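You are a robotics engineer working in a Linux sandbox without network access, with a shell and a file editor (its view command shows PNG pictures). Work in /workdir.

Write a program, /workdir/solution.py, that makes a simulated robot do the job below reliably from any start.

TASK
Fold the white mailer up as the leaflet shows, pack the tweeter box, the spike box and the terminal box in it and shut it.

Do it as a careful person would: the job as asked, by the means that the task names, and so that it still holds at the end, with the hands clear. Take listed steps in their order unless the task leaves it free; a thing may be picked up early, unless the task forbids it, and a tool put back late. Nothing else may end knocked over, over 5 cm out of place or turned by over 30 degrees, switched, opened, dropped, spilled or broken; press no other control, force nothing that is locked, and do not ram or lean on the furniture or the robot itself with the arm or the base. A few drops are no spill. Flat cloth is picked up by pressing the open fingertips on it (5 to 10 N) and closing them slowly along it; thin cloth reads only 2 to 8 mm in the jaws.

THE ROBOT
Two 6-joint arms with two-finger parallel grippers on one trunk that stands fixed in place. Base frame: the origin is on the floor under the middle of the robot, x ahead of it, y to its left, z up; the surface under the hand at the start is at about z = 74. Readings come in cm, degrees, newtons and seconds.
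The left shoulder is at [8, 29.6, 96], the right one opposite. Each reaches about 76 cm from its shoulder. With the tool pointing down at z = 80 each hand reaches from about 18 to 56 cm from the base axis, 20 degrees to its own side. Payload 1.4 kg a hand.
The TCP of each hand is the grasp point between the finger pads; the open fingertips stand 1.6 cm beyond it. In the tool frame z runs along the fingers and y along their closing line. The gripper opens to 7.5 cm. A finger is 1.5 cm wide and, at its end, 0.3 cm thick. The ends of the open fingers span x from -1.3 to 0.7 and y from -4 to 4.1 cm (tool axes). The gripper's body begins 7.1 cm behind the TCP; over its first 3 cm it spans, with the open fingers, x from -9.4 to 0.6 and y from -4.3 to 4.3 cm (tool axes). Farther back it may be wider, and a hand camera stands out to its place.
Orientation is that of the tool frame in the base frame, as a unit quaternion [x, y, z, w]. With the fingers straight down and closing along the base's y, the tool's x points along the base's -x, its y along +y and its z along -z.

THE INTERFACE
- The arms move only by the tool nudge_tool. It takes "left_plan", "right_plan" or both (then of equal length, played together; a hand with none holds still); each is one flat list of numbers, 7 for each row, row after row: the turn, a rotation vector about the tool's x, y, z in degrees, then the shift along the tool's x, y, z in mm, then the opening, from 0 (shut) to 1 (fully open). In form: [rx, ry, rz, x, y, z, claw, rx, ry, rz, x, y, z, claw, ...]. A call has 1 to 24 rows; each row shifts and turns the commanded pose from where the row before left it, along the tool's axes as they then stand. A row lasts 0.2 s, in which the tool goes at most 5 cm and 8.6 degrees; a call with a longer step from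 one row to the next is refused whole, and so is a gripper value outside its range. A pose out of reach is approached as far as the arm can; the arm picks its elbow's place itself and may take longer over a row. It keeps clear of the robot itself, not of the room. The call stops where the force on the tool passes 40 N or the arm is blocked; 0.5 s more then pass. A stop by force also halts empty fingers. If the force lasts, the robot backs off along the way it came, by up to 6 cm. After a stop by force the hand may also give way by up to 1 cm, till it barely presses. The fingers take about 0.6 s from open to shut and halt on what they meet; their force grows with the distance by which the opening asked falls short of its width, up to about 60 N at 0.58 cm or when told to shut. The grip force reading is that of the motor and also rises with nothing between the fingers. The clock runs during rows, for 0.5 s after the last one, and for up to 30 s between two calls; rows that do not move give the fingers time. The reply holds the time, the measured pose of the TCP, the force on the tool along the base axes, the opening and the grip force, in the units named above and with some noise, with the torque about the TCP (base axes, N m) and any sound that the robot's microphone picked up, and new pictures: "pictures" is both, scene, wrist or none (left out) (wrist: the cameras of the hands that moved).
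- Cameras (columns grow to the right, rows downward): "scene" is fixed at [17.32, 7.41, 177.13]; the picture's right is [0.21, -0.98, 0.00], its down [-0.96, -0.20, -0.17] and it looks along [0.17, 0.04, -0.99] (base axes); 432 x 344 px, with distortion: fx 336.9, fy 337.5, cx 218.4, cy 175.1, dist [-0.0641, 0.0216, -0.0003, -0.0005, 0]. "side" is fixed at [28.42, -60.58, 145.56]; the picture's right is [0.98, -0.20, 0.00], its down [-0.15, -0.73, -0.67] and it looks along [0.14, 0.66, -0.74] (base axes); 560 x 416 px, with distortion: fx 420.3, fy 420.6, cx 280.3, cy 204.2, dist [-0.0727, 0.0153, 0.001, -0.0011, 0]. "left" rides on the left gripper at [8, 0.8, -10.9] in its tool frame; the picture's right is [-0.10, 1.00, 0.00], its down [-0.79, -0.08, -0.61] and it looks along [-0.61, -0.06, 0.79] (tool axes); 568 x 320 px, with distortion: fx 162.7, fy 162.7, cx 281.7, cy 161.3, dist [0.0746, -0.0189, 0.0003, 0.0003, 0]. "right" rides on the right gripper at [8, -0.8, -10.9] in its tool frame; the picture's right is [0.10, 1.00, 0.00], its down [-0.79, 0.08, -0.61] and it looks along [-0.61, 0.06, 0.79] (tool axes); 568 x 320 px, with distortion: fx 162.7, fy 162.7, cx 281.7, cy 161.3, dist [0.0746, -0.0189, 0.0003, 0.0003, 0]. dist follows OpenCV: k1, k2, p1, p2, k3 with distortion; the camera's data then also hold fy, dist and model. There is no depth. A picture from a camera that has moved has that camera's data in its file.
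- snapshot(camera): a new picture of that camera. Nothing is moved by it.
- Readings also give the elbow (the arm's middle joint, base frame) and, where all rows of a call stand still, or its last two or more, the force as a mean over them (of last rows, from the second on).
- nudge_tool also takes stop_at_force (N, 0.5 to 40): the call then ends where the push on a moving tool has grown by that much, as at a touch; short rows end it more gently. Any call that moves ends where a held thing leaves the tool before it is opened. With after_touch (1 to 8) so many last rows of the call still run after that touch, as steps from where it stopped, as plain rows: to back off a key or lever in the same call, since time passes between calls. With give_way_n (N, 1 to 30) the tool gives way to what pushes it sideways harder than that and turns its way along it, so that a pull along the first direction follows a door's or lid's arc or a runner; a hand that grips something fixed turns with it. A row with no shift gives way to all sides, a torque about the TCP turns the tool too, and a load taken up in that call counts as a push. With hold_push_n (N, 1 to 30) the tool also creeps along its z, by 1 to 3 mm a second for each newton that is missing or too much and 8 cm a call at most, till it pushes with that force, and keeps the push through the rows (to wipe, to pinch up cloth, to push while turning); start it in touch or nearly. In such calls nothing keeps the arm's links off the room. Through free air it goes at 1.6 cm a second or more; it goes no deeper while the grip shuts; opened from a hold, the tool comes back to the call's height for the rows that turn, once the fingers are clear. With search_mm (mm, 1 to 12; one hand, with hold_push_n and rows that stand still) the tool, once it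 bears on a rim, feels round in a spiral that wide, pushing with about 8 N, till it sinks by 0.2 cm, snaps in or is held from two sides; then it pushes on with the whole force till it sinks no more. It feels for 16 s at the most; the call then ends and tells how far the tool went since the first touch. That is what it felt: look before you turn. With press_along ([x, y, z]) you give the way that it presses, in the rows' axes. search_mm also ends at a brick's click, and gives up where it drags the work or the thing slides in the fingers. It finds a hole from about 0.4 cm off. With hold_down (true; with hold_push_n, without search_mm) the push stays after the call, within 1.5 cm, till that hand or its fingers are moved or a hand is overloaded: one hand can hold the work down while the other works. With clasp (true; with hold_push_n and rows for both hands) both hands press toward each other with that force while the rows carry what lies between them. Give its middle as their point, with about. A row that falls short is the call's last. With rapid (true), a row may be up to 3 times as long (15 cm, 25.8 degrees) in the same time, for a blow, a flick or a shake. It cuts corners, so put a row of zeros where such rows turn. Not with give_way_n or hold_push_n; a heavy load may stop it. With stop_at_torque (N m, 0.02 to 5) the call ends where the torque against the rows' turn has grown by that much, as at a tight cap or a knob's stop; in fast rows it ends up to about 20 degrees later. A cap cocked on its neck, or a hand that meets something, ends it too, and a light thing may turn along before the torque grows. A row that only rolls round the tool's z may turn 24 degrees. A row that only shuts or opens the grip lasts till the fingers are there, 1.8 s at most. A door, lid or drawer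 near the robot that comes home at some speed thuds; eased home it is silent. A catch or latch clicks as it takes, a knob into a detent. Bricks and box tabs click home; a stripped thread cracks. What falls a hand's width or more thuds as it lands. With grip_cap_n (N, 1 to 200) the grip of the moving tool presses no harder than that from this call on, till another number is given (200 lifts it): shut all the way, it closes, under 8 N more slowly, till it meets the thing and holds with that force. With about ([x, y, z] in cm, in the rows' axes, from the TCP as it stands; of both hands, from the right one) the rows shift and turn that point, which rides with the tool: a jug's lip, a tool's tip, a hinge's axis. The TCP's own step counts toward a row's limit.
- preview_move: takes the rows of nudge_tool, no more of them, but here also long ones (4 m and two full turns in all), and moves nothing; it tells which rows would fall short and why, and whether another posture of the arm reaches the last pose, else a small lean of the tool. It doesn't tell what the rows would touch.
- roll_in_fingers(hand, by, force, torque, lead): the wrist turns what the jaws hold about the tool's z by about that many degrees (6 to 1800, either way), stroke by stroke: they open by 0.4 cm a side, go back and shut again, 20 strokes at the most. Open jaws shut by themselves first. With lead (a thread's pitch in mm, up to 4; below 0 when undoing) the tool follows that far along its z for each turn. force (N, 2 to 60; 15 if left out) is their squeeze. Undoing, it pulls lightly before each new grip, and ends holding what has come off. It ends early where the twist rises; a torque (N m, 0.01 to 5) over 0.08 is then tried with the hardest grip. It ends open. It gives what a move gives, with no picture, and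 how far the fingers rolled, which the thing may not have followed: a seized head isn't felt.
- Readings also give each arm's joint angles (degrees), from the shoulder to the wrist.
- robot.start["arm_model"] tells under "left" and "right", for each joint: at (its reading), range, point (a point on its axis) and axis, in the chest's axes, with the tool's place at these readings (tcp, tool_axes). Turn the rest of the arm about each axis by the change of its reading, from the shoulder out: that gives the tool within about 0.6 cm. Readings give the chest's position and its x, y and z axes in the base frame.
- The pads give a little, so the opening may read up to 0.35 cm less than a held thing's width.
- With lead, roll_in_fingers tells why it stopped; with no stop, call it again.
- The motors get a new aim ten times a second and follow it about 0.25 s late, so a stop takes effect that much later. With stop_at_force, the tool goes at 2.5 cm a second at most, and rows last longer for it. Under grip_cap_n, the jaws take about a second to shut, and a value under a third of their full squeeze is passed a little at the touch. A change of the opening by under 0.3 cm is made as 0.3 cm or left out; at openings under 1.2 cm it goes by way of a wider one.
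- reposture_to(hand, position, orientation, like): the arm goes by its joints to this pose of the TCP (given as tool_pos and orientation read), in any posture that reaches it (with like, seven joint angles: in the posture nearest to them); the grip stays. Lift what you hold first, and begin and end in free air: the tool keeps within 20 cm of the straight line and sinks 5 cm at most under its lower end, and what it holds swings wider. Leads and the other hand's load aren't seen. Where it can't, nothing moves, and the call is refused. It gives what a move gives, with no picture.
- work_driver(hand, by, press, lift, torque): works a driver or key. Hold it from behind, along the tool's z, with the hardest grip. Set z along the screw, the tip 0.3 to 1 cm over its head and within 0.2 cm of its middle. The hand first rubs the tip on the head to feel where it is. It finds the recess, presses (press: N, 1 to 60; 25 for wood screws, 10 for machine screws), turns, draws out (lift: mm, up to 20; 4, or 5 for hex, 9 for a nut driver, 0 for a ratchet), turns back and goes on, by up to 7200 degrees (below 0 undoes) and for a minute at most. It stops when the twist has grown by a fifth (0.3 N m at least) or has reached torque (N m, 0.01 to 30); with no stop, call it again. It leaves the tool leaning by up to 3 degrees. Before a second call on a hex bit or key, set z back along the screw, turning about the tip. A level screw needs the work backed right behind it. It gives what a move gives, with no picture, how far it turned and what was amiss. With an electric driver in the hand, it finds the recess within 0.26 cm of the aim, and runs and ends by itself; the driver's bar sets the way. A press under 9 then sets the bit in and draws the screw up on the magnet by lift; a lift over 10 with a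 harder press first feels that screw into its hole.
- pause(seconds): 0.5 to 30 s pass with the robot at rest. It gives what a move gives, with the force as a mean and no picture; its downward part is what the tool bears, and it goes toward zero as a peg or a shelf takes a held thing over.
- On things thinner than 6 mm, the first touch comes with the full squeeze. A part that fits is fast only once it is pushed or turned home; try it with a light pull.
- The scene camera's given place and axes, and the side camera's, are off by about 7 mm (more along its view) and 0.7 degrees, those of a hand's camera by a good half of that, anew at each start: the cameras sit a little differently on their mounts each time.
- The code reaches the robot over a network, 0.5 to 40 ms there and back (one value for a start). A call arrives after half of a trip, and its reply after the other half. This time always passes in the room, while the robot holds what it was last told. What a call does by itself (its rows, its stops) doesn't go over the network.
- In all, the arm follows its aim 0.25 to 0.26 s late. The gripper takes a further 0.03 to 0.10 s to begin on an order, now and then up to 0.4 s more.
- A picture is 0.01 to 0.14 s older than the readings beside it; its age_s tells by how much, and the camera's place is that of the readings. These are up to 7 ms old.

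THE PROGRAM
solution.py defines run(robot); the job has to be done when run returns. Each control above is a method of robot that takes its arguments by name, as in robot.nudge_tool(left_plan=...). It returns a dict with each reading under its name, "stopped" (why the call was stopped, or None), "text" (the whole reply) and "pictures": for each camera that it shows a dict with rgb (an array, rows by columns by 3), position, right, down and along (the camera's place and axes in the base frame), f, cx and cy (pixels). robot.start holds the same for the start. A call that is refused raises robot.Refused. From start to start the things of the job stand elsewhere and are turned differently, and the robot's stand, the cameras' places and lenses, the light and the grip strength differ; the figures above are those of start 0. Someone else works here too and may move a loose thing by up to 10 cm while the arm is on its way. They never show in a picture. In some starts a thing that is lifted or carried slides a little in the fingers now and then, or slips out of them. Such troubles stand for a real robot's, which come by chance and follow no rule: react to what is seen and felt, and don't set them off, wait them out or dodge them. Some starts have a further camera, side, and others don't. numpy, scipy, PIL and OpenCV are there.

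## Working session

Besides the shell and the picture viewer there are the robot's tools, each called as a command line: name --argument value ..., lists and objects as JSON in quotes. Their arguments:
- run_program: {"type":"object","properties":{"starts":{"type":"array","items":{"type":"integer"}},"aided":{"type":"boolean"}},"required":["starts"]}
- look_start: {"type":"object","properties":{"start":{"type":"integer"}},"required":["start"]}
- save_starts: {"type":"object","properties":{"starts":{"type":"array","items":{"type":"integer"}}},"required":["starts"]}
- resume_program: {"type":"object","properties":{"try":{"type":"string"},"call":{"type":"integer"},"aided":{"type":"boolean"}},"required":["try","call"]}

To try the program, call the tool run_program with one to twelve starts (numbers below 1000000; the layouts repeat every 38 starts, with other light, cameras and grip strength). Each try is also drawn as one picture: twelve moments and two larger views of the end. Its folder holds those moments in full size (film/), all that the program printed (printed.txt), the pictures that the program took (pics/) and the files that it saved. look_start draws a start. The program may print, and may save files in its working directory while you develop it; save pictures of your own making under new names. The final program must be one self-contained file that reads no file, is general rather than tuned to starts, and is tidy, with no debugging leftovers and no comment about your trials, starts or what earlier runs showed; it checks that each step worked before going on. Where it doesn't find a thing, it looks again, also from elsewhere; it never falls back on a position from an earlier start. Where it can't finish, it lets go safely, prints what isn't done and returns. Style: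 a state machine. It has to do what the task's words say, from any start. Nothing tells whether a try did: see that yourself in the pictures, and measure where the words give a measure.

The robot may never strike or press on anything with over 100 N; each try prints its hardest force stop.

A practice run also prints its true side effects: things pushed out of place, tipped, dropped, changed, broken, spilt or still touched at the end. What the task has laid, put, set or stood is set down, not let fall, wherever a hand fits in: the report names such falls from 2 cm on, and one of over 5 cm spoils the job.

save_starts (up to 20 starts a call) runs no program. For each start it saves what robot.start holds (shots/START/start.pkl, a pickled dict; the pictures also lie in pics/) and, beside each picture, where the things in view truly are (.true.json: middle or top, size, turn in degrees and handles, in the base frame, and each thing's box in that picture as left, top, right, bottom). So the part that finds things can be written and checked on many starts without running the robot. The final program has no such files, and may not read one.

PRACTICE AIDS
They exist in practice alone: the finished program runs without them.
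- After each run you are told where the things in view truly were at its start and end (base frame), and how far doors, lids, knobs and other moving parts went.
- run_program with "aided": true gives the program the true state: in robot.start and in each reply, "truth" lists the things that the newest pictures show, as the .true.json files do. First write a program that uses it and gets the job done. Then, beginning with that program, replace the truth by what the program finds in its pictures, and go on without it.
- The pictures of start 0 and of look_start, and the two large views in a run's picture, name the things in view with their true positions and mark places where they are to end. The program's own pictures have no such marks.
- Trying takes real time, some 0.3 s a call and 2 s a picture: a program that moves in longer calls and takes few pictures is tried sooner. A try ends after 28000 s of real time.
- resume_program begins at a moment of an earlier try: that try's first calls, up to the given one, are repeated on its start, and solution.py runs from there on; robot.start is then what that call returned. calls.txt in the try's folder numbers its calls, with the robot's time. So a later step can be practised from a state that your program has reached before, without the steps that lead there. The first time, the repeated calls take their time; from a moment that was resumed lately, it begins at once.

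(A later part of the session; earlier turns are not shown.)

run_program --starts '[224,225,226,227,228,229,230,231,232,233,234,235]'

```text
start 224: the program ran to its end; ended at 888 s after 602 calls; force stops 0; side effects: none; picture: runs/155_start224/film.png
truly, at the start (base frame, cm): white mailer middle [45.3, -4.0, 74.1], turned -113.0 degrees; tweeter box middle [42.3, 24.1, 74.9], turned 70.0 degrees; white mailer inside top [45.6, -4.1, 74.3], turned -113.0 degrees; spike box middle [57.1, -36.5, 74.8], turned -53.0 degrees; terminal box middle [45.7, -34.5, 74.8], turned 25.0 degrees; white mailer front wall middle [36.5, -0.3, 74.1], turned to 0.0 degrees (shut 90.0, open 0.0); white mailer left front ear middle [41.4, 11.3, 74.1], turned to -0.0 degrees (shut 90.0, open 0.0); white mailer left outer wall middle [50.6, 8.9, 74.1], turned to -0.0 degrees (shut 90.0, open 0.0); white mailer right front ear middle [31.7, -12.1, 74.1], turned to -0.0 degrees (shut 90.0, open 0.0); white mailer left wall top middle [52.1, 12.6, 74.1], turned to 0.0 degrees (shut 90.0, open 0.0); red lead middle [46.4, -68.0, 74.3]; white mailer left inner wall middle [53.6, 16.2, 74.1], turned to 0.0 degrees (shut 90.0, open 0.0); white mailer right outer wall middle [39.9, -16.9, 74.1], turned to -0.0 degrees (shut 90.0, open 0.0); white mailer back wall middle [54.1, -7.7, 74.1], turned to -0.0 degrees (shut 90.0, open 0.0); white mailer left back ear middle [58.8, 4.1, 74.1], turned to 0.0 degrees (shut 90.0, open 0.0); white mailer right wall top middle [38.4, -20.6, 74.1], turned to 0.0 degrees (shut 90.0, open 0.0)
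truly, at the end (base frame, cm): white mailer right wall top middle [41.5, -9.9, 81.5], turned to 87.7 degrees (shut 90.0, open 0.0); white mailer left wall top middle [41.5, 10.2, 81.5], turned to 88.1 degrees (shut 90.0, open 0.0); white mailer right outer wall middle [41.5, -10.2, 77.8], turned to 89.6 degrees (shut 90.0, open 0.0); white mailer left outer wall middle [41.5, 10.5, 77.8], turned to 89.6 degrees (shut 90.0, open 0.0); white mailer right inner wall middle [41.5, -9.5, 77.9], turned to 91.8 degrees (shut 90.0, open 0.0); white mailer right lid wing middle [41.7, -9.0, 78.5], turned to 91.5 degrees (shut 90.0, open 0.0); white mailer left inner wall middle [41.5, 9.8, 77.9], turned to 91.4 degrees (shut 90.0, open 0.0); white mailer left lid wing middle [41.6, 9.2, 78.5], turned to 93.1 degrees (shut 90.0, open 0.0); white mailer lid middle [41.5, 0.2, 81.2], turned to 91.3 degrees (shut 90.0, open 0.0); white mailer front wall middle [35.5, 0.1, 77.8], turned to 89.3 degrees (shut 90.0, open 0.0); white mailer tuck flap middle [35.8, 0.1, 77.7], turned to 88.4 degrees (shut 90.0, open 0.0); white mailer back wall middle [47.3, 0.2, 77.8], turned to 91.0 degrees (shut 90.0, open 0.0)
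truly, parts that move: white mailer front wall turns from 90 (shut) to 0 (open) degrees: 0 at the start, 0 to 148.4 on the way, 89.3 at the end; white mailer left front ear turns from 90 (shut) to 0 (open) degrees: -0 at the start, -32.1 to 155.5 on the way, 89.5 at the end; white mailer left outer wall turns from 90 (shut) to 0 (open) degrees: -0 at the start, -8.9 to 90.4 on the way, 89.6 at the end; white mailer right front ear turns from 90 (shut) to 0 (open) degrees: -0 at the start, -32.1 to 160.6 on the way, 89.5 at the end; white mailer left wall top turns from 90 (shut) to 0 (open) degrees: 0 at the start, -0.6 to 90.8 on the way, 88.1 at the end; white mailer left inner wall turns from 90 (shut) to 0 (open) degrees: 0 at the start, -0.1 to 131.6 on the way, 91.4 at the end; white mailer right outer wall turns from 90 (shut) to 0 (open) degrees: -0 at the start, -0 to 90.4 on the way, 89.6 at the end; white mailer back wall turns from 90 (shut) to 0 (open) degrees: -0 at the start, -0 to 159.5 on the way, 91 at the end
The mailer is folded, packed and shut.

start 225: the program ran to its end; ended at 930 s after 684 calls; force stops 0; side effects: none; picture: runs/155_start225/film.png
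truly, at the start (base frame, cm): white mailer middle [30.0, 2.5, 74.1], turned -98.0 degrees; tweeter box middle [36.4, 40.1, 74.9], turned 35.0 degrees; white mailer inside top [30.4, 2.4, 74.3], turned -98.0 degrees; spike box middle [21.3, -26.9, 74.8], turned 122.0 degrees; terminal box middle [33.4, -39.1, 74.8], turned -33.0 degrees; white mailer right back ear middle [37.5, -11.4, 74.1], turned to 0.0 degrees (shut 90.0, open 0.0); white mailer right inner wall middle [26.9, -19.2, 74.1], turned to 0.0 degrees (shut 90.0, open 0.0); white mailer right wall top middle [27.4, -15.3, 74.1], turned to 0.0 degrees (shut 90.0, open 0.0); white mailer right lid wing middle [47.0, -12.0, 74.1], turned to 0.0 degrees (shut 90.0, open 0.0); white mailer right outer wall middle [28.0, -11.4, 74.1], turned to -0.0 degrees (shut 90.0, open 0.0); white mailer left outer wall middle [32.0, 16.3, 74.1], turned to -0.0 degrees (shut 90.0, open 0.0); white mailer left wall top middle [32.5, 20.3, 74.1], turned to 0.0 degrees (shut 90.0, open 0.0); white mailer left front ear middle [22.4, 16.3, 74.1], turned to -0.0 degrees (shut 90.0, open 0.0); white mailer left back ear middle [41.1, 13.7, 74.1], turned to 0.0 degrees (shut 90.0, open 0.0); white mailer left inner wall middle [33.1, 24.2, 74.1], turned to 0.0 degrees (shut 90.0, open 0.0); white mailer front wall middle [20.5, 3.8, 74.1], turned to 0.0 degrees (shut 90.0, open 0.0)
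truly, at the end (base frame, cm): white mailer left wall top middle [40.3, 10.2, 81.5], turned to 86.8 degrees (shut 90.0, open 0.0); white mailer right wall top middle [40.8, -9.8, 81.5], turned to 87.6 degrees (shut 90.0, open 0.0); white mailer left outer wall middle [40.3, 10.5, 77.8], turned to 89.6 degrees (shut 90.0, open 0.0); white mailer right outer wall middle [40.8, -10.2, 77.8], turned to 89.6 degrees (shut 90.0, open 0.0); white mailer left inner wall middle [40.3, 9.8, 77.9], turned to 92.6 degrees (shut 90.0, open 0.0); white mailer left lid wing middle [40.4, 9.2, 78.5], turned to 93.5 degrees (shut 90.0, open 0.0); white mailer right inner wall middle [40.8, -9.5, 77.9], turned to 91.8 degrees (shut 90.0, open 0.0); white mailer right lid wing middle [40.9, -8.9, 78.5], turned to 92.1 degrees (shut 90.0, open 0.0); white mailer lid middle [40.6, 0.2, 81.2], turned to 91.3 degrees (shut 90.0, open 0.0); white mailer front wall middle [34.6, 0.0, 77.8], turned to 89.3 degrees (shut 90.0, open 0.0); white mailer tuck flap middle [34.9, 0.0, 77.7], turned to 88.4 degrees (shut 90.0, open 0.0); white mailer back wall middle [46.4, 0.3, 77.8], turned to 91.0 degrees (shut 90.0, open 0.0); red plug middle [38.8, -60.6, 74.7], turned -90.0 degrees; red lead middle [26.4, -63.0, 74.3]; red plug middle [38.8, -65.4, 74.7], turned -90.0 degrees; test amplifier middle [53.5, -65.5, 77.7], turned -90.0 degrees
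truly, parts that move: white mailer right back ear turns from 90 (shut) to 0 (open) degrees: 0 at the start, -73.3 to 155.3 on the way, 89.5 at the end; white mailer right inner wall turns from 90 (shut) to 0 (open) degrees: 0 at the start, -0.1 to 130.9 on the way, 91.8 at the end; white mailer right wall top turns from 90 (shut) to 0 (open) degrees: 0 at the start, -0.6 to 90.9 on the way, 87.6 at the end; white mailer right lid wing turns from 90 (shut) to 0 (open) degrees: 0 at the start, 0 to 166.7 on the way, 92.1 at the end; white mailer right outer wall turns from 90 (shut) to 0 (open) degrees: -0 at the start, -0 to 90.4 on the way, 89.6 at the end; white mailer left outer wall turns from 90 (shut) to 0 (open) degrees: -0 at the start, -0 to 90.4 on the way, 89.6 at the end; white mailer left wall top turns from 90 (shut) to 0 (open) degrees: 0 at the start, -0.7 to 90.3 on the way, 86.8 at the end; white mailer left front ear turns from 90 (shut) to 0 (open) degrees: -0 at the start, -29.1 to 158.6 on the way, 89.5 at the end
The mailer is folded, packed and shut.

start 226: the program ran to its end; ended at 888 s after 590 calls; force stops 0; side effects: none; picture: runs/155_start226/film.png
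truly, at the start (base frame, cm): white mailer middle [32.7, 0.8, 74.1], turned -125.0 degrees; tweeter box middle [40.5, 32.5, 74.9], turned -81.0 degrees; white mailer inside top [33.0, 0.6, 74.3], turned -125.0 degrees; spike box middle [24.0, -31.1, 74.8], turned -56.0 degrees; terminal box middle [59.3, -38.6, 74.8], turned -37.0 degrees; white mailer right back ear middle [33.2, -14.9, 74.1], turned to 0.0 degrees (shut 90.0, open 0.0); white mailer right lid wing middle [41.4, -19.8, 74.1], turned to 0.0 degrees (shut 90.0, open 0.0); white mailer front wall middle [24.9, 6.3, 74.1], turned to 0.0 degrees (shut 90.0, open 0.0); white mailer left front ear middle [32.3, 16.6, 74.1], turned to -0.0 degrees (shut 90.0, open 0.0); white mailer left outer wall middle [40.8, 12.3, 74.1], turned to -0.0 degrees (shut 90.0, open 0.0); white mailer left wall top middle [43.0, 15.5, 74.1], turned to 0.0 degrees (shut 90.0, open 0.0); white mailer right outer wall middle [24.7, -10.7, 74.1], turned to -0.0 degrees (shut 90.0, open 0.0); white mailer right wall top middle [22.4, -13.9, 74.1], turned to 0.0 degrees (shut 90.0, open 0.0); white mailer right inner wall middle [20.1, -17.1, 74.1], turned to 0.0 degrees (shut 90.0, open 0.0); white mailer back wall middle [40.6, -4.7, 74.1], turned to -0.0 degrees (shut 90.0, open 0.0); white mailer lid middle [48.2, -10.1, 74.1], turned to -0.0 degrees (shut 90.0, open 0.0)
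truly, at the end (base frame, cm): white mailer right wall top middle [39.5, -9.9, 81.5], turned to 87.1 degrees (shut 90.0, open 0.0); white mailer left wall top middle [39.2, 10.1, 81.5], turned to 88.7 degrees (shut 90.0, open 0.0); white mailer right outer wall middle [39.5, -10.2, 77.8], turned to 89.6 degrees (shut 90.0, open 0.0); white mailer left outer wall middle [39.2, 10.5, 77.8], turned to 89.6 degrees (shut 90.0, open 0.0); white mailer right inner wall middle [39.5, -9.5, 77.9], turned to 92.4 degrees (shut 90.0, open 0.0); white mailer right lid wing middle [39.7, -8.9, 78.5], turned to 93.5 degrees (shut 90.0, open 0.0); white mailer left inner wall middle [39.2, 9.7, 77.9], turned to 90.7 degrees (shut 90.0, open 0.0); white mailer left lid wing middle [39.3, 9.2, 78.5], turned to 93.0 degrees (shut 90.0, open 0.0); white mailer lid middle [39.4, 0.1, 81.2], turned to 91.3 degrees (shut 90.0, open 0.0); white mailer front wall middle [33.4, 0.0, 77.8], turned to 89.3 degrees (shut 90.0, open 0.0); white mailer back wall middle [45.2, 0.2, 77.8], turned to 91.0 degrees (shut 90.0, open 0.0); red plug middle [43.8, -60.6, 74.7], turned -90.0 degrees; red lead middle [31.4, -63.0, 74.3]; red plug middle [43.8, -65.4, 74.7], turned -90.0 degrees
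truly, parts that move: white mailer right back ear turns from 90 (shut) to 0 (open) degrees: 0 at the start, -72.5 to 158.4 on the way, 89.5 at the end; white mailer right lid wing turns from 90 (shut) to 0 (open) degrees: 0 at the start, 0 to 167.5 on the way, 93.5 at the end; white mailer front wall turns from 90 (shut) to 0 (open) degrees: 0 at the start, 0 to 148.8 on the way, 89.3 at the end; white mailer left front ear turns from 90 (shut) to 0 (open) degrees: -0 at the start, -33.6 to 153.7 on the way, 89.5 at the end; white mailer left outer wall turns from 90 (shut) to 0 (open) degrees: -0 at the start, -0.1 to 90.4 on the way, 89.6 at the end; white mailer left wall top turns from 90 (shut) to 0 (open) degrees: 0 at the start, -0.5 to 90.7 on the way, 88.7 at the end; white mailer right outer wall turns from 90 (shut) to 0 (open) degrees: -0 at the start, -0 to 90.4 on the way, 89.6 at the end; white mailer right wall top turns from 90 (shut) to 0 (open) degrees: 0 at the start, -0.8 to 90.6 on the way, 87.1 at the end
pack: the tweeter box has moved
The mailer is folded, packed and shut.

start 227: the program ran to its end; ended at 834 s after 575 calls; force stops 0; side effects: none; picture: runs/155_start227/film.png
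truly, at the start (base frame, cm): white mailer middle [35.4, 7.8, 74.1], turned -59.0 degrees; tweeter box middle [50.4, 45.3, 74.9], turned -126.0 degrees; white mailer inside top [35.8, 8.0, 74.3], turned -59.0 degrees; spike box middle [43.3, -29.7, 74.8], turned -66.0 degrees; terminal box middle [58.5, -11.6, 74.8], turned -157.0 degrees; white mailer right front ear middle [33.8, -7.9, 74.1], turned to -0.0 degrees (shut 90.0, open 0.0); white mailer front wall middle [27.2, 2.9, 74.1], turned to -0.0 degrees (shut 90.0, open 0.0); white mailer left outer wall middle [28.3, 19.8, 74.1], turned to -0.0 degrees (shut 90.0, open 0.0); white mailer left wall top middle [26.2, 23.2, 74.1], turned to 0.0 degrees (shut 90.0, open 0.0); white mailer left front ear middle [20.9, 13.8, 74.1], turned to -0.0 degrees (shut 90.0, open 0.0); white mailer left inner wall middle [24.2, 26.6, 74.1], turned to 0.0 degrees (shut 90.0, open 0.0); white mailer right outer wall middle [42.6, -4.3, 74.1], turned to -0.0 degrees (shut 90.0, open 0.0); white mailer left back ear middle [37.1, 23.4, 74.1], turned to 0.0 degrees (shut 90.0, open 0.0); white mailer right wall top middle [44.6, -7.7, 74.1], turned to 0.0 degrees (shut 90.0, open 0.0); white mailer right inner wall middle [46.6, -11.1, 74.1], turned to 0.0 degrees (shut 90.0, open 0.0); white mailer back wall middle [43.6, 12.6, 74.1], turned to -0.0 degrees (shut 90.0, open 0.0)
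truly, at the end (base frame, cm): white mailer right wall top middle [39.4, -10.1, 81.5], turned to 88.3 degrees (shut 90.0, open 0.0); white mailer left wall top middle [39.3, 10.0, 81.5], turned to 87.9 degrees (shut 90.0, open 0.0); white mailer right outer wall middle [39.4, -10.4, 77.8], turned to 89.6 degrees (shut 90.0, open 0.0); white mailer left outer wall middle [39.3, 10.3, 77.8], turned to 89.6 degrees (shut 90.0, open 0.0); white mailer right inner wall middle [39.4, -9.7, 77.9], turned to 91.1 degrees (shut 90.0, open 0.0); white mailer right lid wing middle [39.5, -9.1, 78.5], turned to 93.0 degrees (shut 90.0, open 0.0); white mailer left inner wall middle [39.3, 9.6, 77.9], turned to 91.5 degrees (shut 90.0, open 0.0); white mailer left lid wing middle [39.5, 9.1, 78.5], turned to 91.9 degrees (shut 90.0, open 0.0); white mailer lid middle [39.4, -0.1, 81.2], turned to 91.3 degrees (shut 90.0, open 0.0); white mailer front wall middle [33.4, -0.1, 77.8], turned to 89.3 degrees (shut 90.0, open 0.0); white mailer back wall middle [45.2, 0.0, 77.8], turned to 91.0 degrees (shut 90.0, open 0.0); red lead middle [36.4, -58.0, 74.3]; red plug middle [48.8, -55.6, 74.7], turned -90.0 degrees; red plug middle [48.8, -60.4, 74.7], turned -90.0 degrees
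truly, parts that move: white mailer right front ear turns from 90 (shut) to 0 (open) degrees: -0 at the start, -41.2 to 159.6 on the way, 89.5 at the end; white mailer front wall turns from 90 (shut) to 0 (open) degrees: -0 at the start, -0 to 150.8 on the way, 89.3 at the end; white mailer left outer wall turns from 90 (shut) to 0 (open) degrees: -0 at the start, -0 to 90.4 on the way, 89.6 at the end; white mailer left wall top turns from 90 (shut) to 0 (open) degrees: 0 at the start, -0.6 to 90.5 on the way, 87.9 at the end; white mailer left front ear turns from 90 (shut) to 0 (open) degrees: -0 at the start, -41.2 to 154.5 on the way, 89.5 at the end; white mailer left inner wall turns from 90 (shut) to 0 (open) degrees: 0 at the start, 0 to 132.2 on the way, 91.5 at the end; white mailer right outer wall turns from 90 (shut) to 0 (open) degrees: -0 at the start, -0 to 90.4 on the way, 89.6 at the end; white mailer left back ear turns from 90 (shut) to 0 (open) degrees: 0 at the start, -71.5 to 153.5 on the way, 89.5 at the end
The mailer is folded, packed and shut.

start 228: the program ran to its end; ended at 911 s after 664 calls; force stops 0; side effects: none; picture: runs/155_start228/film.png
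truly, at the start (base frame, cm): white mailer middle [26.9, 12.8, 74.1], turned -57.0 degrees; tweeter box middle [37.5, 42.6, 74.9], turned -129.0 degrees; white mailer inside top [27.3, 13.0, 74.3], turned -57.0 degrees; spike box middle [22.5, -27.4, 74.8], turned 129.0 degrees; terminal box middle [48.7, -8.6, 74.8], turned -101.0 degrees; white mailer right front ear middle [26.1, -3.0, 74.1], turned to -0.0 degrees (shut 90.0, open 0.0); white mailer back wall middle [34.9, 18.0, 74.1], turned to -0.0 degrees (shut 90.0, open 0.0); white mailer lid middle [42.7, 23.2, 74.1], turned to -0.0 degrees (shut 90.0, open 0.0); white mailer left back ear middle [27.8, 28.5, 74.1], turned to 0.0 degrees (shut 90.0, open 0.0); white mailer left lid wing middle [36.2, 33.2, 74.1], turned to 0.0 degrees (shut 90.0, open 0.0); white mailer right outer wall middle [34.7, 1.1, 74.1], turned to -0.0 degrees (shut 90.0, open 0.0); white mailer right wall top middle [36.9, -2.2, 74.1], turned to 0.0 degrees (shut 90.0, open 0.0); white mailer right inner wall middle [39.0, -5.5, 74.1], turned to 0.0 degrees (shut 90.0, open 0.0); white mailer front wall middle [19.0, 7.5, 74.1], turned to -0.0 degrees (shut 90.0, open 0.0); white mailer left outer wall middle [19.2, 24.5, 74.1], turned to -0.0 degrees (shut 90.0, open 0.0); white mailer tuck flap middle [50.3, 28.2, 74.1], turned to -0.0 degrees (shut 90.0, open 0.0)
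truly, at the end (base frame, cm): white mailer right wall top middle [40.3, -10.4, 81.5], turned to 87.4 degrees (shut 90.0, open 0.0); white mailer left wall top middle [40.1, 9.7, 81.5], turned to 85.8 degrees (shut 90.0, open 0.0); white mailer right outer wall middle [40.3, -10.7, 77.8], turned to 89.6 degrees (shut 90.0, open 0.0); white mailer right inner wall middle [40.3, -10.0, 77.9], turned to 92.1 degrees (shut 90.0, open 0.0); white mailer right lid wing middle [40.4, -9.4, 78.5], turned to 93.3 degrees (shut 90.0, open 0.0); white mailer left outer wall middle [40.1, 10.0, 77.8], turned to 89.6 degrees (shut 90.0, open 0.0); white mailer left inner wall middle [40.1, 9.3, 77.9], turned to 93.6 degrees (shut 90.0, open 0.0); white mailer left lid wing middle [40.3, 8.8, 78.5], turned to 91.8 degrees (shut 90.0, open 0.0); red plug middle [38.9, -50.5, 74.7], turned -90.0 degrees; white mailer lid middle [40.2, -0.4, 81.2], turned to 91.3 degrees (shut 90.0, open 0.0); red lead middle [26.4, -53.0, 74.3]; red plug middle [38.9, -55.3, 74.7], turned -90.0 degrees; white mailer front wall middle [34.3, -0.4, 77.8], turned to 89.3 degrees (shut 90.0, open 0.0); white mailer back wall middle [46.0, -0.3, 77.8], turned to 91.0 degrees (shut 90.0, open 0.0); test amplifier middle [53.5, -55.5, 77.7], turned -90.0 degrees; mailer leaflet middle [72.9, 15.1, 87.3], turned -86.0 degrees
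truly, parts that move: white mailer right front ear turns from 90 (shut) to 0 (open) degrees: -0 at the start, -32.9 to 156.1 on the way, 89.5 at the end; white mailer back wall turns from 90 (shut) to 0 (open) degrees: -0 at the start, -0 to 160.1 on the way, 91 at the end; white mailer lid turns from 90 (shut) to 0 (open) degrees: -0 at the start, -43.3 to 91.3 on the way, 91.3 at the end; white mailer left back ear turns from 90 (shut) to 0 (open) degrees: 0 at the start, -73.9 to 149.4 on the way, 89.5 at the end; white mailer left lid wing turns from 90 (shut) to 0 (open) degrees: 0 at the start, 0 to 166.3 on the way, 91.8 at the end; white mailer right outer wall turns from 90 (shut) to 0 (open) degrees: -0 at the start, -0 to 90.4 on the way, 89.6 at the end; white mailer right wall top turns from 90 (shut) to 0 (open) degrees: 0 at the start, -0.7 to 90.1 on the way, 87.4 at the end; white mailer right inner wall turns from 90 (shut) to 0 (open) degrees: 0 at the start, 0 to 130.4 on the way, 92.1 at the end
park: the spike box is not in the fingers
park: the terminal box has moved
The mailer is folded, packed and shut.

start 229: the program ran to its end; ended at 834 s after 553 calls; force stops 0; side effects: none; picture: runs/155_start229/film.png
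truly, at the start (base frame, cm): white mailer middle [36.3, -1.8, 74.1], turned -86.0 degrees; tweeter box middle [46.8, 42.8, 74.9], turned 3.0 degrees; white mailer inside top [36.7, -1.8, 74.3], turned -86.0 degrees; spike box middle [57.8, -23.3, 74.8], turned -118.0 degrees; terminal box middle [32.7, -35.9, 74.8], turned 98.0 degrees; white mailer left wall top middle [35.0, 16.1, 74.1], turned to 0.0 degrees (shut 90.0, open 0.0); white mailer left inner wall middle [34.7, 20.1, 74.1], turned to 0.0 degrees (shut 90.0, open 0.0); white mailer right wall top middle [37.6, -19.7, 74.1], turned to 0.0 degrees (shut 90.0, open 0.0); white mailer left outer wall middle [35.3, 12.2, 74.1], turned to -0.0 degrees (shut 90.0, open 0.0); white mailer right inner wall middle [37.9, -23.6, 74.1], turned to 0.0 degrees (shut 90.0, open 0.0); white mailer right outer wall middle [37.3, -15.8, 74.1], turned to -0.0 degrees (shut 90.0, open 0.0); white mailer right front ear middle [27.8, -15.1, 74.1], turned to -0.0 degrees (shut 90.0, open 0.0); white mailer left back ear middle [44.8, 11.5, 74.1], turned to 0.0 degrees (shut 90.0, open 0.0); white mailer left front ear middle [26.0, 10.1, 74.1], turned to -0.0 degrees (shut 90.0, open 0.0); white mailer right back ear middle [46.6, -13.7, 74.1], turned to 0.0 degrees (shut 90.0, open 0.0); white mailer left lid wing middle [54.3, 11.5, 74.1], turned to 0.0 degrees (shut 90.0, open 0.0)
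truly, at the end (base frame, cm): white mailer left wall top middle [40.2, 9.9, 81.5], turned to 87.5 degrees (shut 90.0, open 0.0); white mailer right wall top middle [40.1, -10.1, 81.5], turned to 86.5 degrees (shut 90.0, open 0.0); white mailer left outer wall middle [40.2, 10.2, 77.8], turned to 89.6 degrees (shut 90.0, open 0.0); white mailer right outer wall middle [40.1, -10.5, 77.8], turned to 89.6 degrees (shut 90.0, open 0.0); white mailer left inner wall middle [40.2, 9.5, 77.9], turned to 92.0 degrees (shut 90.0, open 0.0); white mailer right inner wall middle [40.1, -9.8, 77.9], turned to 92.9 degrees (shut 90.0, open 0.0); white mailer left lid wing middle [40.3, 8.9, 78.5], turned to 93.0 degrees (shut 90.0, open 0.0); white mailer right lid wing middle [40.3, -9.2, 78.5], turned to 93.4 degrees (shut 90.0, open 0.0); white mailer lid middle [40.2, -0.1, 81.2], turned to 91.3 degrees (shut 90.0, open 0.0); white mailer front wall middle [34.2, -0.1, 77.8], turned to 89.3 degrees (shut 90.0, open 0.0); white mailer back wall middle [46.0, -0.2, 77.8], turned to 91.0 degrees (shut 90.0, open 0.0); red lead middle [41.4, -63.0, 74.3]; red plug middle [53.8, -60.6, 74.7], turned -90.0 degrees
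truly, parts that move: white mailer left wall top turns from 90 (shut) to 0 (open) degrees: 0 at the start, -0.7 to 89.1 on the way, 87.5 at the end; white mailer left inner wall turns from 90 (shut) to 0 (open) degrees: 0 at the start, 0 to 131.7 on the way, 92 at the end; white mailer right wall top turns from 90 (shut) to 0 (open) degrees: 0 at the start, -0.7 to 88.5 on the way, 86.5 at the end; white mailer left outer wall turns from 90 (shut) to 0 (open) degrees: -0 at the start, -0 to 90.4 on the way, 89.6 at the end; white mailer right inner wall turns from 90 (shut) to 0 (open) degrees: 0 at the start, 0 to 131.6 on the way, 92.9 at the end; white mailer right outer wall turns from 90 (shut) to 0 (open) degrees: -0 at the start, -0 to 90.4 on the way, 89.6 at the end; white mailer right front ear turns from 90 (shut) to 0 (open) degrees: -0 at the start, -52.6 to 156.7 on the way, 89.5 at the end; white mailer left back ear turns from 90 (shut) to 0 (open) degrees: 0 at the start, -72.8 to 153.5 on the way, 89.5 at the end
The mailer is folded, packed and shut.

start 230: the program ran to its end; ended at 852 s after 571 calls; force stops 0; side effects: none; picture: runs/155_start230/film.png
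truly, at the start (base frame, cm): white mailer middle [30.2, -2.2, 74.1], turned -64.0 degrees; tweeter box middle [20.4, 24.8, 74.9], turned 29.0 degrees; white mailer inside top [30.5, -2.1, 74.3], turned -64.0 degrees; spike box middle [49.0, -33.0, 74.8], turned 45.0 degrees; terminal box middle [29.0, -31.1, 74.8], turned -102.0 degrees; white mailer right inner wall middle [39.7, -22.0, 74.1], turned to 0.0 degrees (shut 90.0, open 0.0); white mailer right wall top middle [38.0, -18.5, 74.1], turned to 0.0 degrees (shut 90.0, open 0.0); white mailer right front ear middle [27.2, -17.7, 74.1], turned to -0.0 degrees (shut 90.0, open 0.0); white mailer right outer wall middle [36.2, -14.9, 74.1], turned to -0.0 degrees (shut 90.0, open 0.0); white mailer left outer wall middle [24.1, 10.4, 74.1], turned to -0.0 degrees (shut 90.0, open 0.0); white mailer left wall top middle [22.4, 14.0, 74.1], turned to 0.0 degrees (shut 90.0, open 0.0); white mailer left back ear middle [33.2, 13.2, 74.1], turned to 0.0 degrees (shut 90.0, open 0.0); white mailer left front ear middle [16.2, 5.1, 74.1], turned to -0.0 degrees (shut 90.0, open 0.0); white mailer back wall middle [38.8, 1.9, 74.1], turned to -0.0 degrees (shut 90.0, open 0.0); white mailer front wall middle [21.6, -6.4, 74.1], turned to -0.0 degrees (shut 90.0, open 0.0); white mailer left inner wall middle [20.7, 17.5, 74.1], turned to 0.0 degrees (shut 90.0, open 0.0)
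truly, at the end (base frame, cm): white mailer left wall top middle [39.9, 10.3, 81.5], turned to 88.5 degrees (shut 90.0, open 0.0); white mailer right wall top middle [40.4, -9.7, 81.5], turned to 87.0 degrees (shut 90.0, open 0.0); white mailer left outer wall middle [39.9, 10.6, 77.8], turned to 89.6 degrees (shut 90.0, open 0.0); white mailer right outer wall middle [40.4, -10.1, 77.8], turned to 89.6 degrees (shut 90.0, open 0.0); white mailer right inner wall middle [40.4, -9.4, 77.9], turned to 92.4 degrees (shut 90.0, open 0.0); white mailer left inner wall middle [40.0, 9.9, 77.9], turned to 91.0 degrees (shut 90.0, open 0.0); white mailer left lid wing middle [40.1, 9.4, 78.5], turned to 91.5 degrees (shut 90.0, open 0.0); white mailer right lid wing middle [40.5, -8.8, 78.5], turned to 92.6 degrees (shut 90.0, open 0.0); white mailer lid middle [40.2, 0.3, 81.2], turned to 91.3 degrees (shut 90.0, open 0.0); white mailer front wall middle [34.2, 0.1, 77.8], turned to 89.3 degrees (shut 90.0, open 0.0); white mailer back wall middle [46.0, 0.4, 77.8], turned to 91.0 degrees (shut 90.0, open 0.0); red plug middle [38.8, -65.6, 74.7], turned -90.0 degrees
truly, parts that move: white mailer right inner wall turns from 90 (shut) to 0 (open) degrees: 0 at the start, -0.1 to 131.1 on the way, 92.4 at the end; white mailer right wall top turns from 90 (shut) to 0 (open) degrees: 0 at the start, -0.5 to 90.8 on the way, 87 at the end; white mailer right front ear turns from 90 (shut) to 0 (open) degrees: -0 at the start, -55.9 to 158.3 on the way, 89.5 at the end; white mailer right outer wall turns from 90 (shut) to 0 (open) degrees: -0 at the start, -0 to 90.4 on the way, 89.6 at the end; white mailer left outer wall turns from 90 (shut) to 0 (open) degrees: -0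 at the start, -0 to 90.4 on the way, 89.6 at the end; white mailer left wall top turns from 90 (shut) to 0 (open) degrees: 0 at the start, -0.6 to 90 on the way, 88.5 at the end; white mailer left back ear turns from 90 (shut) to 0 (open) degrees: 0 at the start, -71.9 to 155.6 on the way, 89.5 at the end; white mailer left front ear turns from 90 (shut) to 0 (open) degrees: -0 at the start, -55.9 to 153.8 on the way, 89.5 at the end
The mailer is folded, packed and shut.

start 231: the program ran to its end; ended at 917 s after 663 calls; force stops 0; side effects: none; picture: runs/155_start231/film.png
truly, at the start (base frame, cm): white mailer middle [39.0, 14.9, 74.1], turned -106.0 degrees; tweeter box middle [27.6, 41.9, 74.9], turned 126.0 degrees; white mailer inside top [39.3, 14.8, 74.3], turned -106.0 degrees; spike box middle [36.6, -21.0, 74.8], turned 128.0 degrees; terminal box middle [54.6, -13.6, 74.8], turned 136.0 degrees; white mailer right inner wall middle [32.7, -6.1, 74.1], turned to 0.0 degrees (shut 90.0, open 0.0); white mailer left front ear middle [33.5, 29.7, 74.1], turned to -0.0 degrees (shut 90.0, open 0.0); white mailer right wall top middle [33.9, -2.4, 74.1], turned to 0.0 degrees (shut 90.0, open 0.0); white mailer front wall middle [29.8, 17.6, 74.1], turned to -0.0 degrees (shut 90.0, open 0.0); white mailer right outer wall middle [35.0, 1.4, 74.1], turned to -0.0 degrees (shut 90.0, open 0.0); white mailer right front ear middle [26.3, 5.4, 74.1], turned to -0.0 degrees (shut 90.0, open 0.0); white mailer left outer wall middle [42.9, 28.3, 74.1], turned to -0.0 degrees (shut 90.0, open 0.0); white mailer left wall top middle [44.1, 32.1, 74.1], turned to 0.0 degrees (shut 90.0, open 0.0); white mailer left inner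 wall middle [45.2, 35.9, 74.1], turned to 0.0 degrees (shut 90.0, open 0.0); white mailer right back ear middle [44.4, 0.1, 74.1], turned to 0.0 degrees (shut 90.0, open 0.0); white mailer left back ear middle [51.6, 24.3, 74.1], turned to 0.0 degrees (shut 90.0, open 0.0)
truly, at the end (base frame, cm): white mailer left wall top middle [40.2, 10.8, 81.5], turned to 87.9 degrees (shut 90.0, open 0.0); white mailer right wall top middle [39.9, -9.3, 81.5], turned to 87.9 degrees (shut 90.0, open 0.0); white mailer left outer wall middle [40.2, 11.1, 77.8], turned to 89.6 degrees (shut 90.0, open 0.0); white mailer left lid wing middle [40.3, 9.9, 78.5], turned to 91.6 degrees (shut 90.0, open 0.0); white mailer left inner wall middle [40.2, 10.4, 77.9], turned to 91.6 degrees (shut 90.0, open 0.0); white mailer right outer wall middle [39.9, -9.6, 77.8], turned to 89.6 degrees (shut 90.0, open 0.0); white mailer right inner wall middle [39.9, -8.9, 77.9], turned to 91.5 degrees (shut 90.0, open 0.0); white mailer right lid wing middle [40.1, -8.3, 78.5], turned to 92.0 degrees (shut 90.0, open 0.0); red lead middle [36.4, -48.0, 74.3]; red plug middle [48.9, -45.5, 74.7], turned -90.0 degrees; white mailer lid middle [40.1, 0.8, 81.2], turned to 91.3 degrees (shut 90.0, open 0.0); red plug middle [48.9, -50.3, 74.7], turned -90.0 degrees; white mailer front wall middle [34.1, 0.8, 77.8], turned to 89.3 degrees (shut 90.0, open 0.0); white mailer tuck flap middle [34.4, 0.8, 77.7], turned to 88.4 degrees (shut 90.0, open 0.0); white mailer back wall middle [45.9, 0.7, 77.8], turned to 91.0 degrees (shut 90.0, open 0.0); test amplifier middle [63.5, -50.5, 77.7], turned -90.0 degrees
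truly, parts that move: white mailer right inner wall turns from 90 (shut) to 0 (open) degrees: 0 at the start, -0.1 to 129.8 on the way, 91.5 at the end; white mailer left front ear turns from 90 (shut) to 0 (open) degrees: -0 at the start, -24.9 to 156 on the way, 89.5 at the end; white mailer right wall top turns from 90 (shut) to 0 (open) degrees: 0 at the start, -0.7 to 89.3 on the way, 87.9 at the end; white mailer front wall turns from 90 (shut) to 0 (open) degrees: -0 at the start, -0 to 145.9 on the way, 89.3 at the end; white mailer right outer wall turns from 90 (shut) to 0 (open) degrees: -0 at the start, -0 to 90.4 on the way, 89.6 at the end; white mailer right front ear turns from 90 (shut) to 0 (open) degrees: -0 at the start, -24.9 to 158.5 on the way, 89.5 at the end; white mailer left outer wall turns from 90 (shut) to 0 (open) degrees: -0 at the start, -0 to 90.4 on the way, 89.6 at the end; white mailer left wall top turns from 90 (shut) to 0 (open) degrees: 0 at the start, -0.8 to 90.6 on the way, 87.9 at the end
park: the terminal box has moved
park: stopped in row 7 (left hand): the held thing left the tool
The mailer is folded, packed and shut.

start 232: the program ran to its end; ended at 848 s after 605 calls; force stops 0; side effects: none; picture: runs/155_start232/film.png
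truly, at the start (base frame, cm): white mailer middle [30.3, 17.3, 74.1], turned -65.0 degrees; tweeter box middle [23.2, 47.1, 74.9], turned 83.0 degrees; white mailer inside top [30.7, 17.5, 74.3], turned -65.0 degrees; spike box middle [35.1, -18.5, 74.8], turned -5.0 degrees; terminal box middle [23.1, -18.0, 74.8], turned 125.0 degrees; white mailer right front ear middle [27.1, 1.9, 74.1], turned to -0.0 degrees (shut 90.0, open 0.0); white mailer left outer wall middle [24.5, 30.0, 74.1], turned to -0.0 degrees (shut 90.0, open 0.0); white mailer left back ear middle [33.6, 32.7, 74.1], turned to 0.0 degrees (shut 90.0, open 0.0); white mailer back wall middle [39.0, 21.3, 74.1], turned to -0.0 degrees (shut 90.0, open 0.0); white mailer right wall top middle [37.8, 1.0, 74.1], turned to 0.0 degrees (shut 90.0, open 0.0); white mailer right outer wall middle [36.2, 4.6, 74.1], turned to -0.0 degrees (shut 90.0, open 0.0); white mailer left wall top middle [22.8, 33.7, 74.1], turned to 0.0 degrees (shut 90.0, open 0.0); white mailer right inner wall middle [39.5, -2.6, 74.1], turned to 0.0 degrees (shut 90.0, open 0.0); white mailer left front ear middle [16.5, 24.9, 74.1], turned to -0.0 degrees (shut 90.0, open 0.0); white mailer front wall middle [21.7, 13.3, 74.1], turned to -0.0 degrees (shut 90.0, open 0.0); white mailer left inner wall middle [21.2, 37.2, 74.1], turned to 0.0 degrees (shut 90.0, open 0.0)
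truly, at the end (base frame, cm): white mailer left wall top middle [39.9, 10.3, 81.5], turned to 88.6 degrees (shut 90.0, open 0.0); white mailer right wall top middle [39.9, -9.8, 81.5], turned to 87.2 degrees (shut 90.0, open 0.0); white mailer left outer wall middle [39.9, 10.6, 77.8], turned to 89.6 degrees (shut 90.0, open 0.0); white mailer left inner wall middle [39.9, 9.9, 77.9], turned to 90.8 degrees (shut 90.0, open 0.0); red plug middle [38.8, -45.6, 74.7], turned -90.0 degrees; white mailer left lid wing middle [40.1, 9.3, 78.5], turned to 92.7 degrees (shut 90.0, open 0.0); white mailer right outer wall middle [39.9, -10.1, 77.8], turned to 89.6 degrees (shut 90.0, open 0.0); white mailer right inner wall middle [39.9, -9.4, 77.9], turned to 92.2 degrees (shut 90.0, open 0.0); white mailer right lid wing middle [40.1, -8.8, 78.5], turned to 92.2 degrees (shut 90.0, open 0.0); red plug middle [38.8, -50.4, 74.7], turned -90.0 degrees; red lead middle [26.4, -48.0, 74.3]; white mailer lid middle [39.9, 0.3, 81.2], turned to 91.3 degrees (shut 90.0, open 0.0); test amplifier middle [53.5, -50.5, 77.7], turned -90.0 degrees; white mailer front wall middle [34.0, 0.3, 77.8], turned to 89.3 degrees (shut 90.0, open 0.0); white mailer back wall middle [45.8, 0.2, 77.8], turned to 91.0 degrees (shut 90.0, open 0.0); mailer leaflet middle [73.4, 24.3, 87.3], turned -91.0 degrees
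truly, parts that move: white mailer right front ear turns from 90 (shut) to 0 (open) degrees: -0 at the start, -28.1 to 160.7 on the way, 89.5 at the end; white mailer left outer wall turns from 90 (shut) to 0 (open) degrees: -0 at the start, -0.1 to 90.4 on the way, 89.6 at the end; white mailer left back ear turns from 90 (shut) to 0 (open) degrees: 0 at the start, -73.1 to 158 on the way, 89.5 at the end; white mailer back wall turns from 90 (shut) to 0 (open) degrees: -0 at the start, -0 to 159.8 on the way, 91 at the end; white mailer right wall top turns from 90 (shut) to 0 (open) degrees: 0 at the start, -0.7 to 90.8 on the way, 87.2 at the end; white mailer right outer wall turns from 90 (shut) to 0 (open) degrees: -0 at the start, -0 to 90.4 on the way, 89.6 at the end; white mailer left wall top turns from 90 (shut) to 0 (open) degrees: 0 at the start, -0.5 to 90.8 on the way, 88.6 at the end; white mailer right inner wall turns from 90 (shut) to 0 (open) degrees: 0 at the start, 0 to 131 on the way, 92.2 at the end
The mailer is folded, packed and shut.

start 233: the program ran to its end; ended at 906 s after 636 calls; force stops 0; side effects: none; picture: runs/155_start233/film.png
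truly, at the start (base frame, cm): white mailer middle [39.4, 8.3, 74.1], turned -120.0 degrees; tweeter box middle [52.8, 38.5, 74.9], turned 130.0 degrees; white mailer inside top [39.8, 8.1, 74.3], turned -120.0 degrees; spike box middle [28.3, -18.0, 74.8], turned -36.0 degrees; terminal box middle [48.0, -29.3, 74.8], turned -24.0 degrees; white mailer right inner wall middle [28.3, -10.6, 74.1], turned to 0.0 degrees (shut 90.0, open 0.0); white mailer right wall top middle [30.3, -7.2, 74.1], turned to 0.0 degrees (shut 90.0, open 0.0); white mailer right outer wall middle [32.3, -3.8, 74.1], turned to -0.0 degrees (shut 90.0, open 0.0); white mailer front wall middle [31.2, 13.1, 74.1], turned to -0.0 degrees (shut 90.0, open 0.0); white mailer right back ear middle [41.2, -7.4, 74.1], turned to 0.0 degrees (shut 90.0, open 0.0); white mailer right front ear middle [24.9, 2.2, 74.1], turned to -0.0 degrees (shut 90.0, open 0.0); white mailer left front ear middle [37.7, 24.0, 74.1], turned to -0.0 degrees (shut 90.0, open 0.0); white mailer right lid wing middle [49.7, -11.6, 74.1], turned to 0.0 degrees (shut 90.0, open 0.0); white mailer left outer wall middle [46.6, 20.4, 74.1], turned to -0.0 degrees (shut 90.0, open 0.0); white mailer back wall middle [47.7, 3.4, 74.1], turned to -0.0 degrees (shut 90.0, open 0.0); white mailer left wall top middle [48.6, 23.8, 74.1], turned to 0.0 degrees (shut 90.0, open 0.0)
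truly, at the end (base frame, cm): white mailer right wall top middle [39.9, -10.0, 81.5], turned to 87.4 degrees (shut 90.0, open 0.0); white mailer left wall top middle [39.7, 10.1, 81.5], turned to 87.9 degrees (shut 90.0, open 0.0); white mailer right outer wall middle [40.0, -10.3, 77.8], turned to 89.6 degrees (shut 90.0, open 0.0); white mailer left outer wall middle [39.7, 10.4, 77.8], turned to 89.6 degrees (shut 90.0, open 0.0); white mailer right inner wall middle [39.9, -9.6, 77.9], turned to 92.0 degrees (shut 90.0, open 0.0); white mailer right lid wing middle [40.1, -9.0, 78.5], turned to 91.9 degrees (shut 90.0, open 0.0); white mailer left inner wall middle [39.7, 9.7, 77.9], turned to 91.6 degrees (shut 90.0, open 0.0); white mailer left lid wing middle [39.8, 9.2, 78.5], turned to 92.3 degrees (shut 90.0, open 0.0); red lead middle [36.4, -53.0, 74.3]; white mailer lid middle [39.8, 0.1, 81.2], turned to 91.3 degrees (shut 90.0, open 0.0); red plug middle [48.8, -50.6, 74.7], turned -90.0 degrees; white mailer front wall middle [33.9, 0.0, 77.8], turned to 89.3 degrees (shut 90.0, open 0.0); white mailer back wall middle [45.7, 0.1, 77.8], turned to 91.0 degrees (shut 90.0, open 0.0); red plug middle [48.8, -55.4, 74.7], turned -90.0 degrees; test amplifier middle [63.5, -55.5, 77.7], turned -90.0 degrees
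truly, parts that move: white mailer right inner wall turns from 90 (shut) to 0 (open) degrees: 0 at the start, -0.1 to 131.5 on the way, 92 at the end; white mailer right wall top turns from 90 (shut) to 0 (open) degrees: 0 at the start, -0.8 to 90.6 on the way, 87.4 at the end; white mailer right outer wall turns from 90 (shut) to 0 (open) degrees: -0 at the start, -0 to 90.4 on the way, 89.6 at the end; white mailer front wall turns from 90 (shut) to 0 (open) degrees: -0 at the start, -0 to 149.3 on the way, 89.3 at the end; white mailer right back ear turns from 90 (shut) to 0 (open) degrees: 0 at the start, -71.8 to 159.1 on the way, 89.5 at the end; white mailer right front ear turns from 90 (shut) to 0 (open) degrees: -0 at the start, -35.8 to 161 on the way, 89.5 at the end; white mailer left front ear turns from 90 (shut) to 0 (open) degrees: -0 at the start, -35.8 to 155.6 on the way, 89.5 at the end; white mailer right lid wing turns from 90 (shut) to 0 (open) degrees: 0 at the start, 0 to 167.7 on the way, 91.9 at the end
park: stopped in row 5 (right hand): the held thing left the tool
The mailer is folded, packed and shut.

start 234: the program ran to its end; ended at 885 s after 590 calls; force stops 0; side effects: none; picture: runs/155_start234/film.png
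truly, at the start (base frame, cm): white mailer middle [47.6, 3.4, 74.1], turned -144.0 degrees; tweeter box middle [55.4, 42.3, 74.9], turned -30.0 degrees; white mailer inside top [47.8, 3.1, 74.3], turned -144.0 degrees; spike box middle [27.2, -27.5, 74.8], turned 19.0 degrees; terminal box middle [49.4, -36.3, 74.8], turned -52.0 degrees; white mailer right front ear middle [31.8, 3.7, 74.1], turned to -0.0 degrees (shut 90.0, open 0.0); white mailer front wall middle [42.0, 11.1, 74.1], turned to 0.0 degrees (shut 90.0, open 0.0); white mailer right inner wall middle [29.8, -9.4, 74.1], turned to 0.0 degrees (shut 90.0, open 0.0); white mailer right wall top middle [33.0, -7.1, 74.1], turned to 0.0 degrees (shut 90.0, open 0.0); white mailer right outer wall middle [36.2, -4.8, 74.1], turned to -0.0 degrees (shut 90.0, open 0.0); white mailer right back ear middle [42.8, -11.6, 74.1], turned to 0.0 degrees (shut 90.0, open 0.0); white mailer left front ear middle [52.3, 18.5, 74.1], turned to -0.0 degrees (shut 90.0, open 0.0); white mailer right lid wing middle [49.0, -18.9, 74.1], turned to 0.0 degrees (shut 90.0, open 0.0); white mailer back wall middle [53.2, -4.3, 74.1], turned to -0.0 degrees (shut 90.0, open 0.0); white mailer left outer wall middle [58.9, 11.6, 74.1], turned to -0.0 degrees (shut 90.0, open 0.0); white mailer left wall top middle [62.1, 14.0, 74.1], turned to 0.0 degrees (shut 90.0, open 0.0)
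truly, at the end (base frame, cm): white mailer left wall top middle [39.9, 10.1, 81.5], turned to 87.6 degrees (shut 90.0, open 0.0); white mailer right wall top middle [40.1, -9.9, 81.5], turned to 88.6 degrees (shut 90.0, open 0.0); white mailer left outer wall middle [39.9, 10.4, 77.8], turned to 89.6 degrees (shut 90.0, open 0.0); white mailer right outer wall middle [40.1, -10.3, 77.8], turned to 89.6 degrees (shut 90.0, open 0.0); white mailer left inner wall middle [39.9, 9.7, 77.9], turned to 91.8 degrees (shut 90.0, open 0.0); white mailer left lid wing middle [40.0, 9.2, 78.5], turned to 91.8 degrees (shut 90.0, open 0.0); white mailer right inner wall middle [40.1, -9.5, 77.9], turned to 90.8 degrees (shut 90.0, open 0.0); white mailer right lid wing middle [40.3, -9.0, 78.5], turned to 92.9 degrees (shut 90.0, open 0.0); white mailer lid middle [40.0, 0.1, 81.2], turned to 91.3 degrees (shut 90.0, open 0.0); white mailer front wall middle [34.1, 0.0, 77.8], turned to 89.3 degrees (shut 90.0, open 0.0); white mailer tuck flap middle [34.4, 0.0, 77.7], turned to 88.4 degrees (shut 90.0, open 0.0); white mailer back wall middle [45.8, 0.2, 77.8], turned to 91.0 degrees (shut 90.0, open 0.0); red lead middle [36.4, -58.0, 74.3]; red plug middle [48.8, -55.6, 74.7], turned -90.0 degrees; red plug middle [48.8, -60.4, 74.7], turned -90.0 degrees
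truly, parts that move: white mailer right front ear turns from 90 (shut) to 0 (open) degrees: -0 at the start, -31 to 158.7 on the way, 89.5 at the end; white mailer front wall turns from 90 (shut) to 0 (open) degrees: 0 at the start, 0 to 148.1 on the way, 89.3 at the end; white mailer right inner wall turns from 90 (shut) to 0 (open) degrees: 0 at the start, 0 to 131.1 on the way, 90.8 at the end; white mailer right wall top turns from 90 (shut) to 0 (open) degrees: 0 at the start, -0.5 to 90.5 on the way, 88.6 at the end; white mailer right outer wall turns from 90 (shut) to 0 (open) degrees: -0 at the start, -0.1 to 90.4 on the way, 89.6 at the end; white mailer right back ear turns from 90 (shut) to 0 (open) degrees: 0 at the start, -71.2 to 158.5 on the way, 89.5 at the end; white mailer left front ear turns from 90 (shut) to 0 (open) degrees: -0 at the start, -31 to 154.9 on the way, 89.5 at the end; white mailer right lid wing turns from 90 (shut) to 0 (open) degrees: 0 at the start, 0 to 165.9 on the way, 92.9 at the end
The mailer is folded, packed and shut.

start 235: the program ran to its end; ended at 875 s after 589 calls; force stops 0; side effects: none; picture: runs/155_start235/film.png
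truly, at the start (base frame, cm): white mailer middle [30.6, 6.2, 74.1], turned -103.0 degrees; tweeter box middle [30.4, 35.2, 74.9], turned -170.0 degrees; white mailer inside top [31.0, 6.1, 74.3], turned -103.0 degrees; spike box middle [29.9, -34.7, 74.8], turned 53.0 degrees; terminal box middle [44.1, -20.0, 74.8], turned 127.0 degrees; white mailer right back ear middle [36.9, -8.3, 74.1], turned to 0.0 degrees (shut 90.0, open 0.0); white mailer right inner wall middle [25.6, -15.2, 74.1], turned to 0.0 degrees (shut 90.0, open 0.0); white mailer right wall top middle [26.5, -11.3, 74.1], turned to 0.0 degrees (shut 90.0, open 0.0); white mailer right outer wall middle [27.4, -7.5, 74.1], turned to -0.0 degrees (shut 90.0, open 0.0); white mailer right lid wing middle [46.3, -9.8, 74.1], turned to 0.0 degrees (shut 90.0, open 0.0); white mailer left outer wall middle [33.9, 19.8, 74.1], turned to -0.0 degrees (shut 90.0, open 0.0); white mailer left front ear middle [24.4, 20.6, 74.1], turned to -0.0 degrees (shut 90.0, open 0.0); white mailer left wall top middle [34.8, 23.7, 74.1], turned to 0.0 degrees (shut 90.0, open 0.0); white mailer front wall middle [21.4, 8.4, 74.1], turned to -0.0 degrees (shut 90.0, open 0.0); white mailer left back ear middle [42.7, 16.3, 74.1], turned to 0.0 degrees (shut 90.0, open 0.0); white mailer left inner wall middle [35.7, 27.5, 74.1], turned to 0.0 degrees (shut 90.0, open 0.0)
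truly, at the end (base frame, cm): white mailer middle [39.8, 0.2, 74.1], turned -89.0 degrees; white mailer right wall top middle [40.0, -9.9, 81.5], turned to 86.6 degrees (shut 90.0, open 0.0); white mailer left wall top middle [39.7, 10.2, 81.5], turned to 88.8 degrees (shut 90.0, open 0.0); white mailer right outer wall middle [40.0, -10.2, 77.8], turned to 89.6 degrees (shut 90.0, open 0.0); white mailer left outer wall middle [39.7, 10.5, 77.8], turned to 89.6 degrees (shut 90.0, open 0.0); white mailer right inner wall middle [40.0, -9.5, 77.9], turned to 92.8 degrees (shut 90.0, open 0.0); white mailer right lid wing middle [40.1, -8.9, 78.5], turned to 93.4 degrees (shut 90.0, open 0.0); white mailer left inner wall middle [39.7, 9.8, 77.9], turned to 90.6 degrees (shut 90.0, open 0.0); white mailer left lid wing middle [39.8, 9.2, 78.5], turned to 93.2 degrees (shut 90.0, open 0.0); white mailer lid middle [39.9, 0.2, 81.2], turned to 91.3 degrees (shut 90.0, open 0.0); white mailer front wall middle [33.9, 0.1, 77.8], turned to 89.3 degrees (shut 90.0, open 0.0); red plug middle [38.8, -55.6, 74.7], turned -90.0 degrees; white mailer back wall middle [45.7, 0.2, 77.8], turned to 91.0 degrees (shut 90.0, open 0.0); red lead middle [26.4, -58.0, 74.3]; red plug middle [38.8, -60.4, 74.7], turned -90.0 degrees; test amplifier middle [53.5, -60.5, 77.7], turned -90.0 degrees
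truly, parts that move: white mailer right back ear turns from 90 (shut) to 0 (open) degrees: 0 at the start, -73.4 to 157.4 on the way, 89.5 at the end; white mailer right inner wall turns from 90 (shut) to 0 (open) degrees: 0 at the start, 0 to 130.8 on the way, 92.8 at the end; white mailer right wall top turns from 90 (shut) to 0 (open) degrees: 0 at the start, -0.7 to 88.2 on the way, 86.6 at the end; white mailer right outer wall turns from 90 (shut) to 0 (open) degrees: -0 at the start, -0 to 90.4 on the way, 89.6 at the end; white mailer right lid wing turns from 90 (shut) to 0 (open) degrees: 0 at the start, 0 to 168.9 on the way, 93.4 at the end; white mailer left outer wall turns from 90 (shut) to 0 (open) degrees: -0 at the start, -0.1 to 90.4 on the way, 89.6 at the end; white mailer left front ear turns from 90 (shut) to 0 (open) degrees: -0 at the start, -69.9 to 153.9 on the way, 89.5 at the end; white mailer left wall top turns from 90 (shut) to 0 (open) degrees: 0 at the start, -0.5 to 90.5 on the way, 88.8 at the end
The mailer is folded, packed and shut.
```

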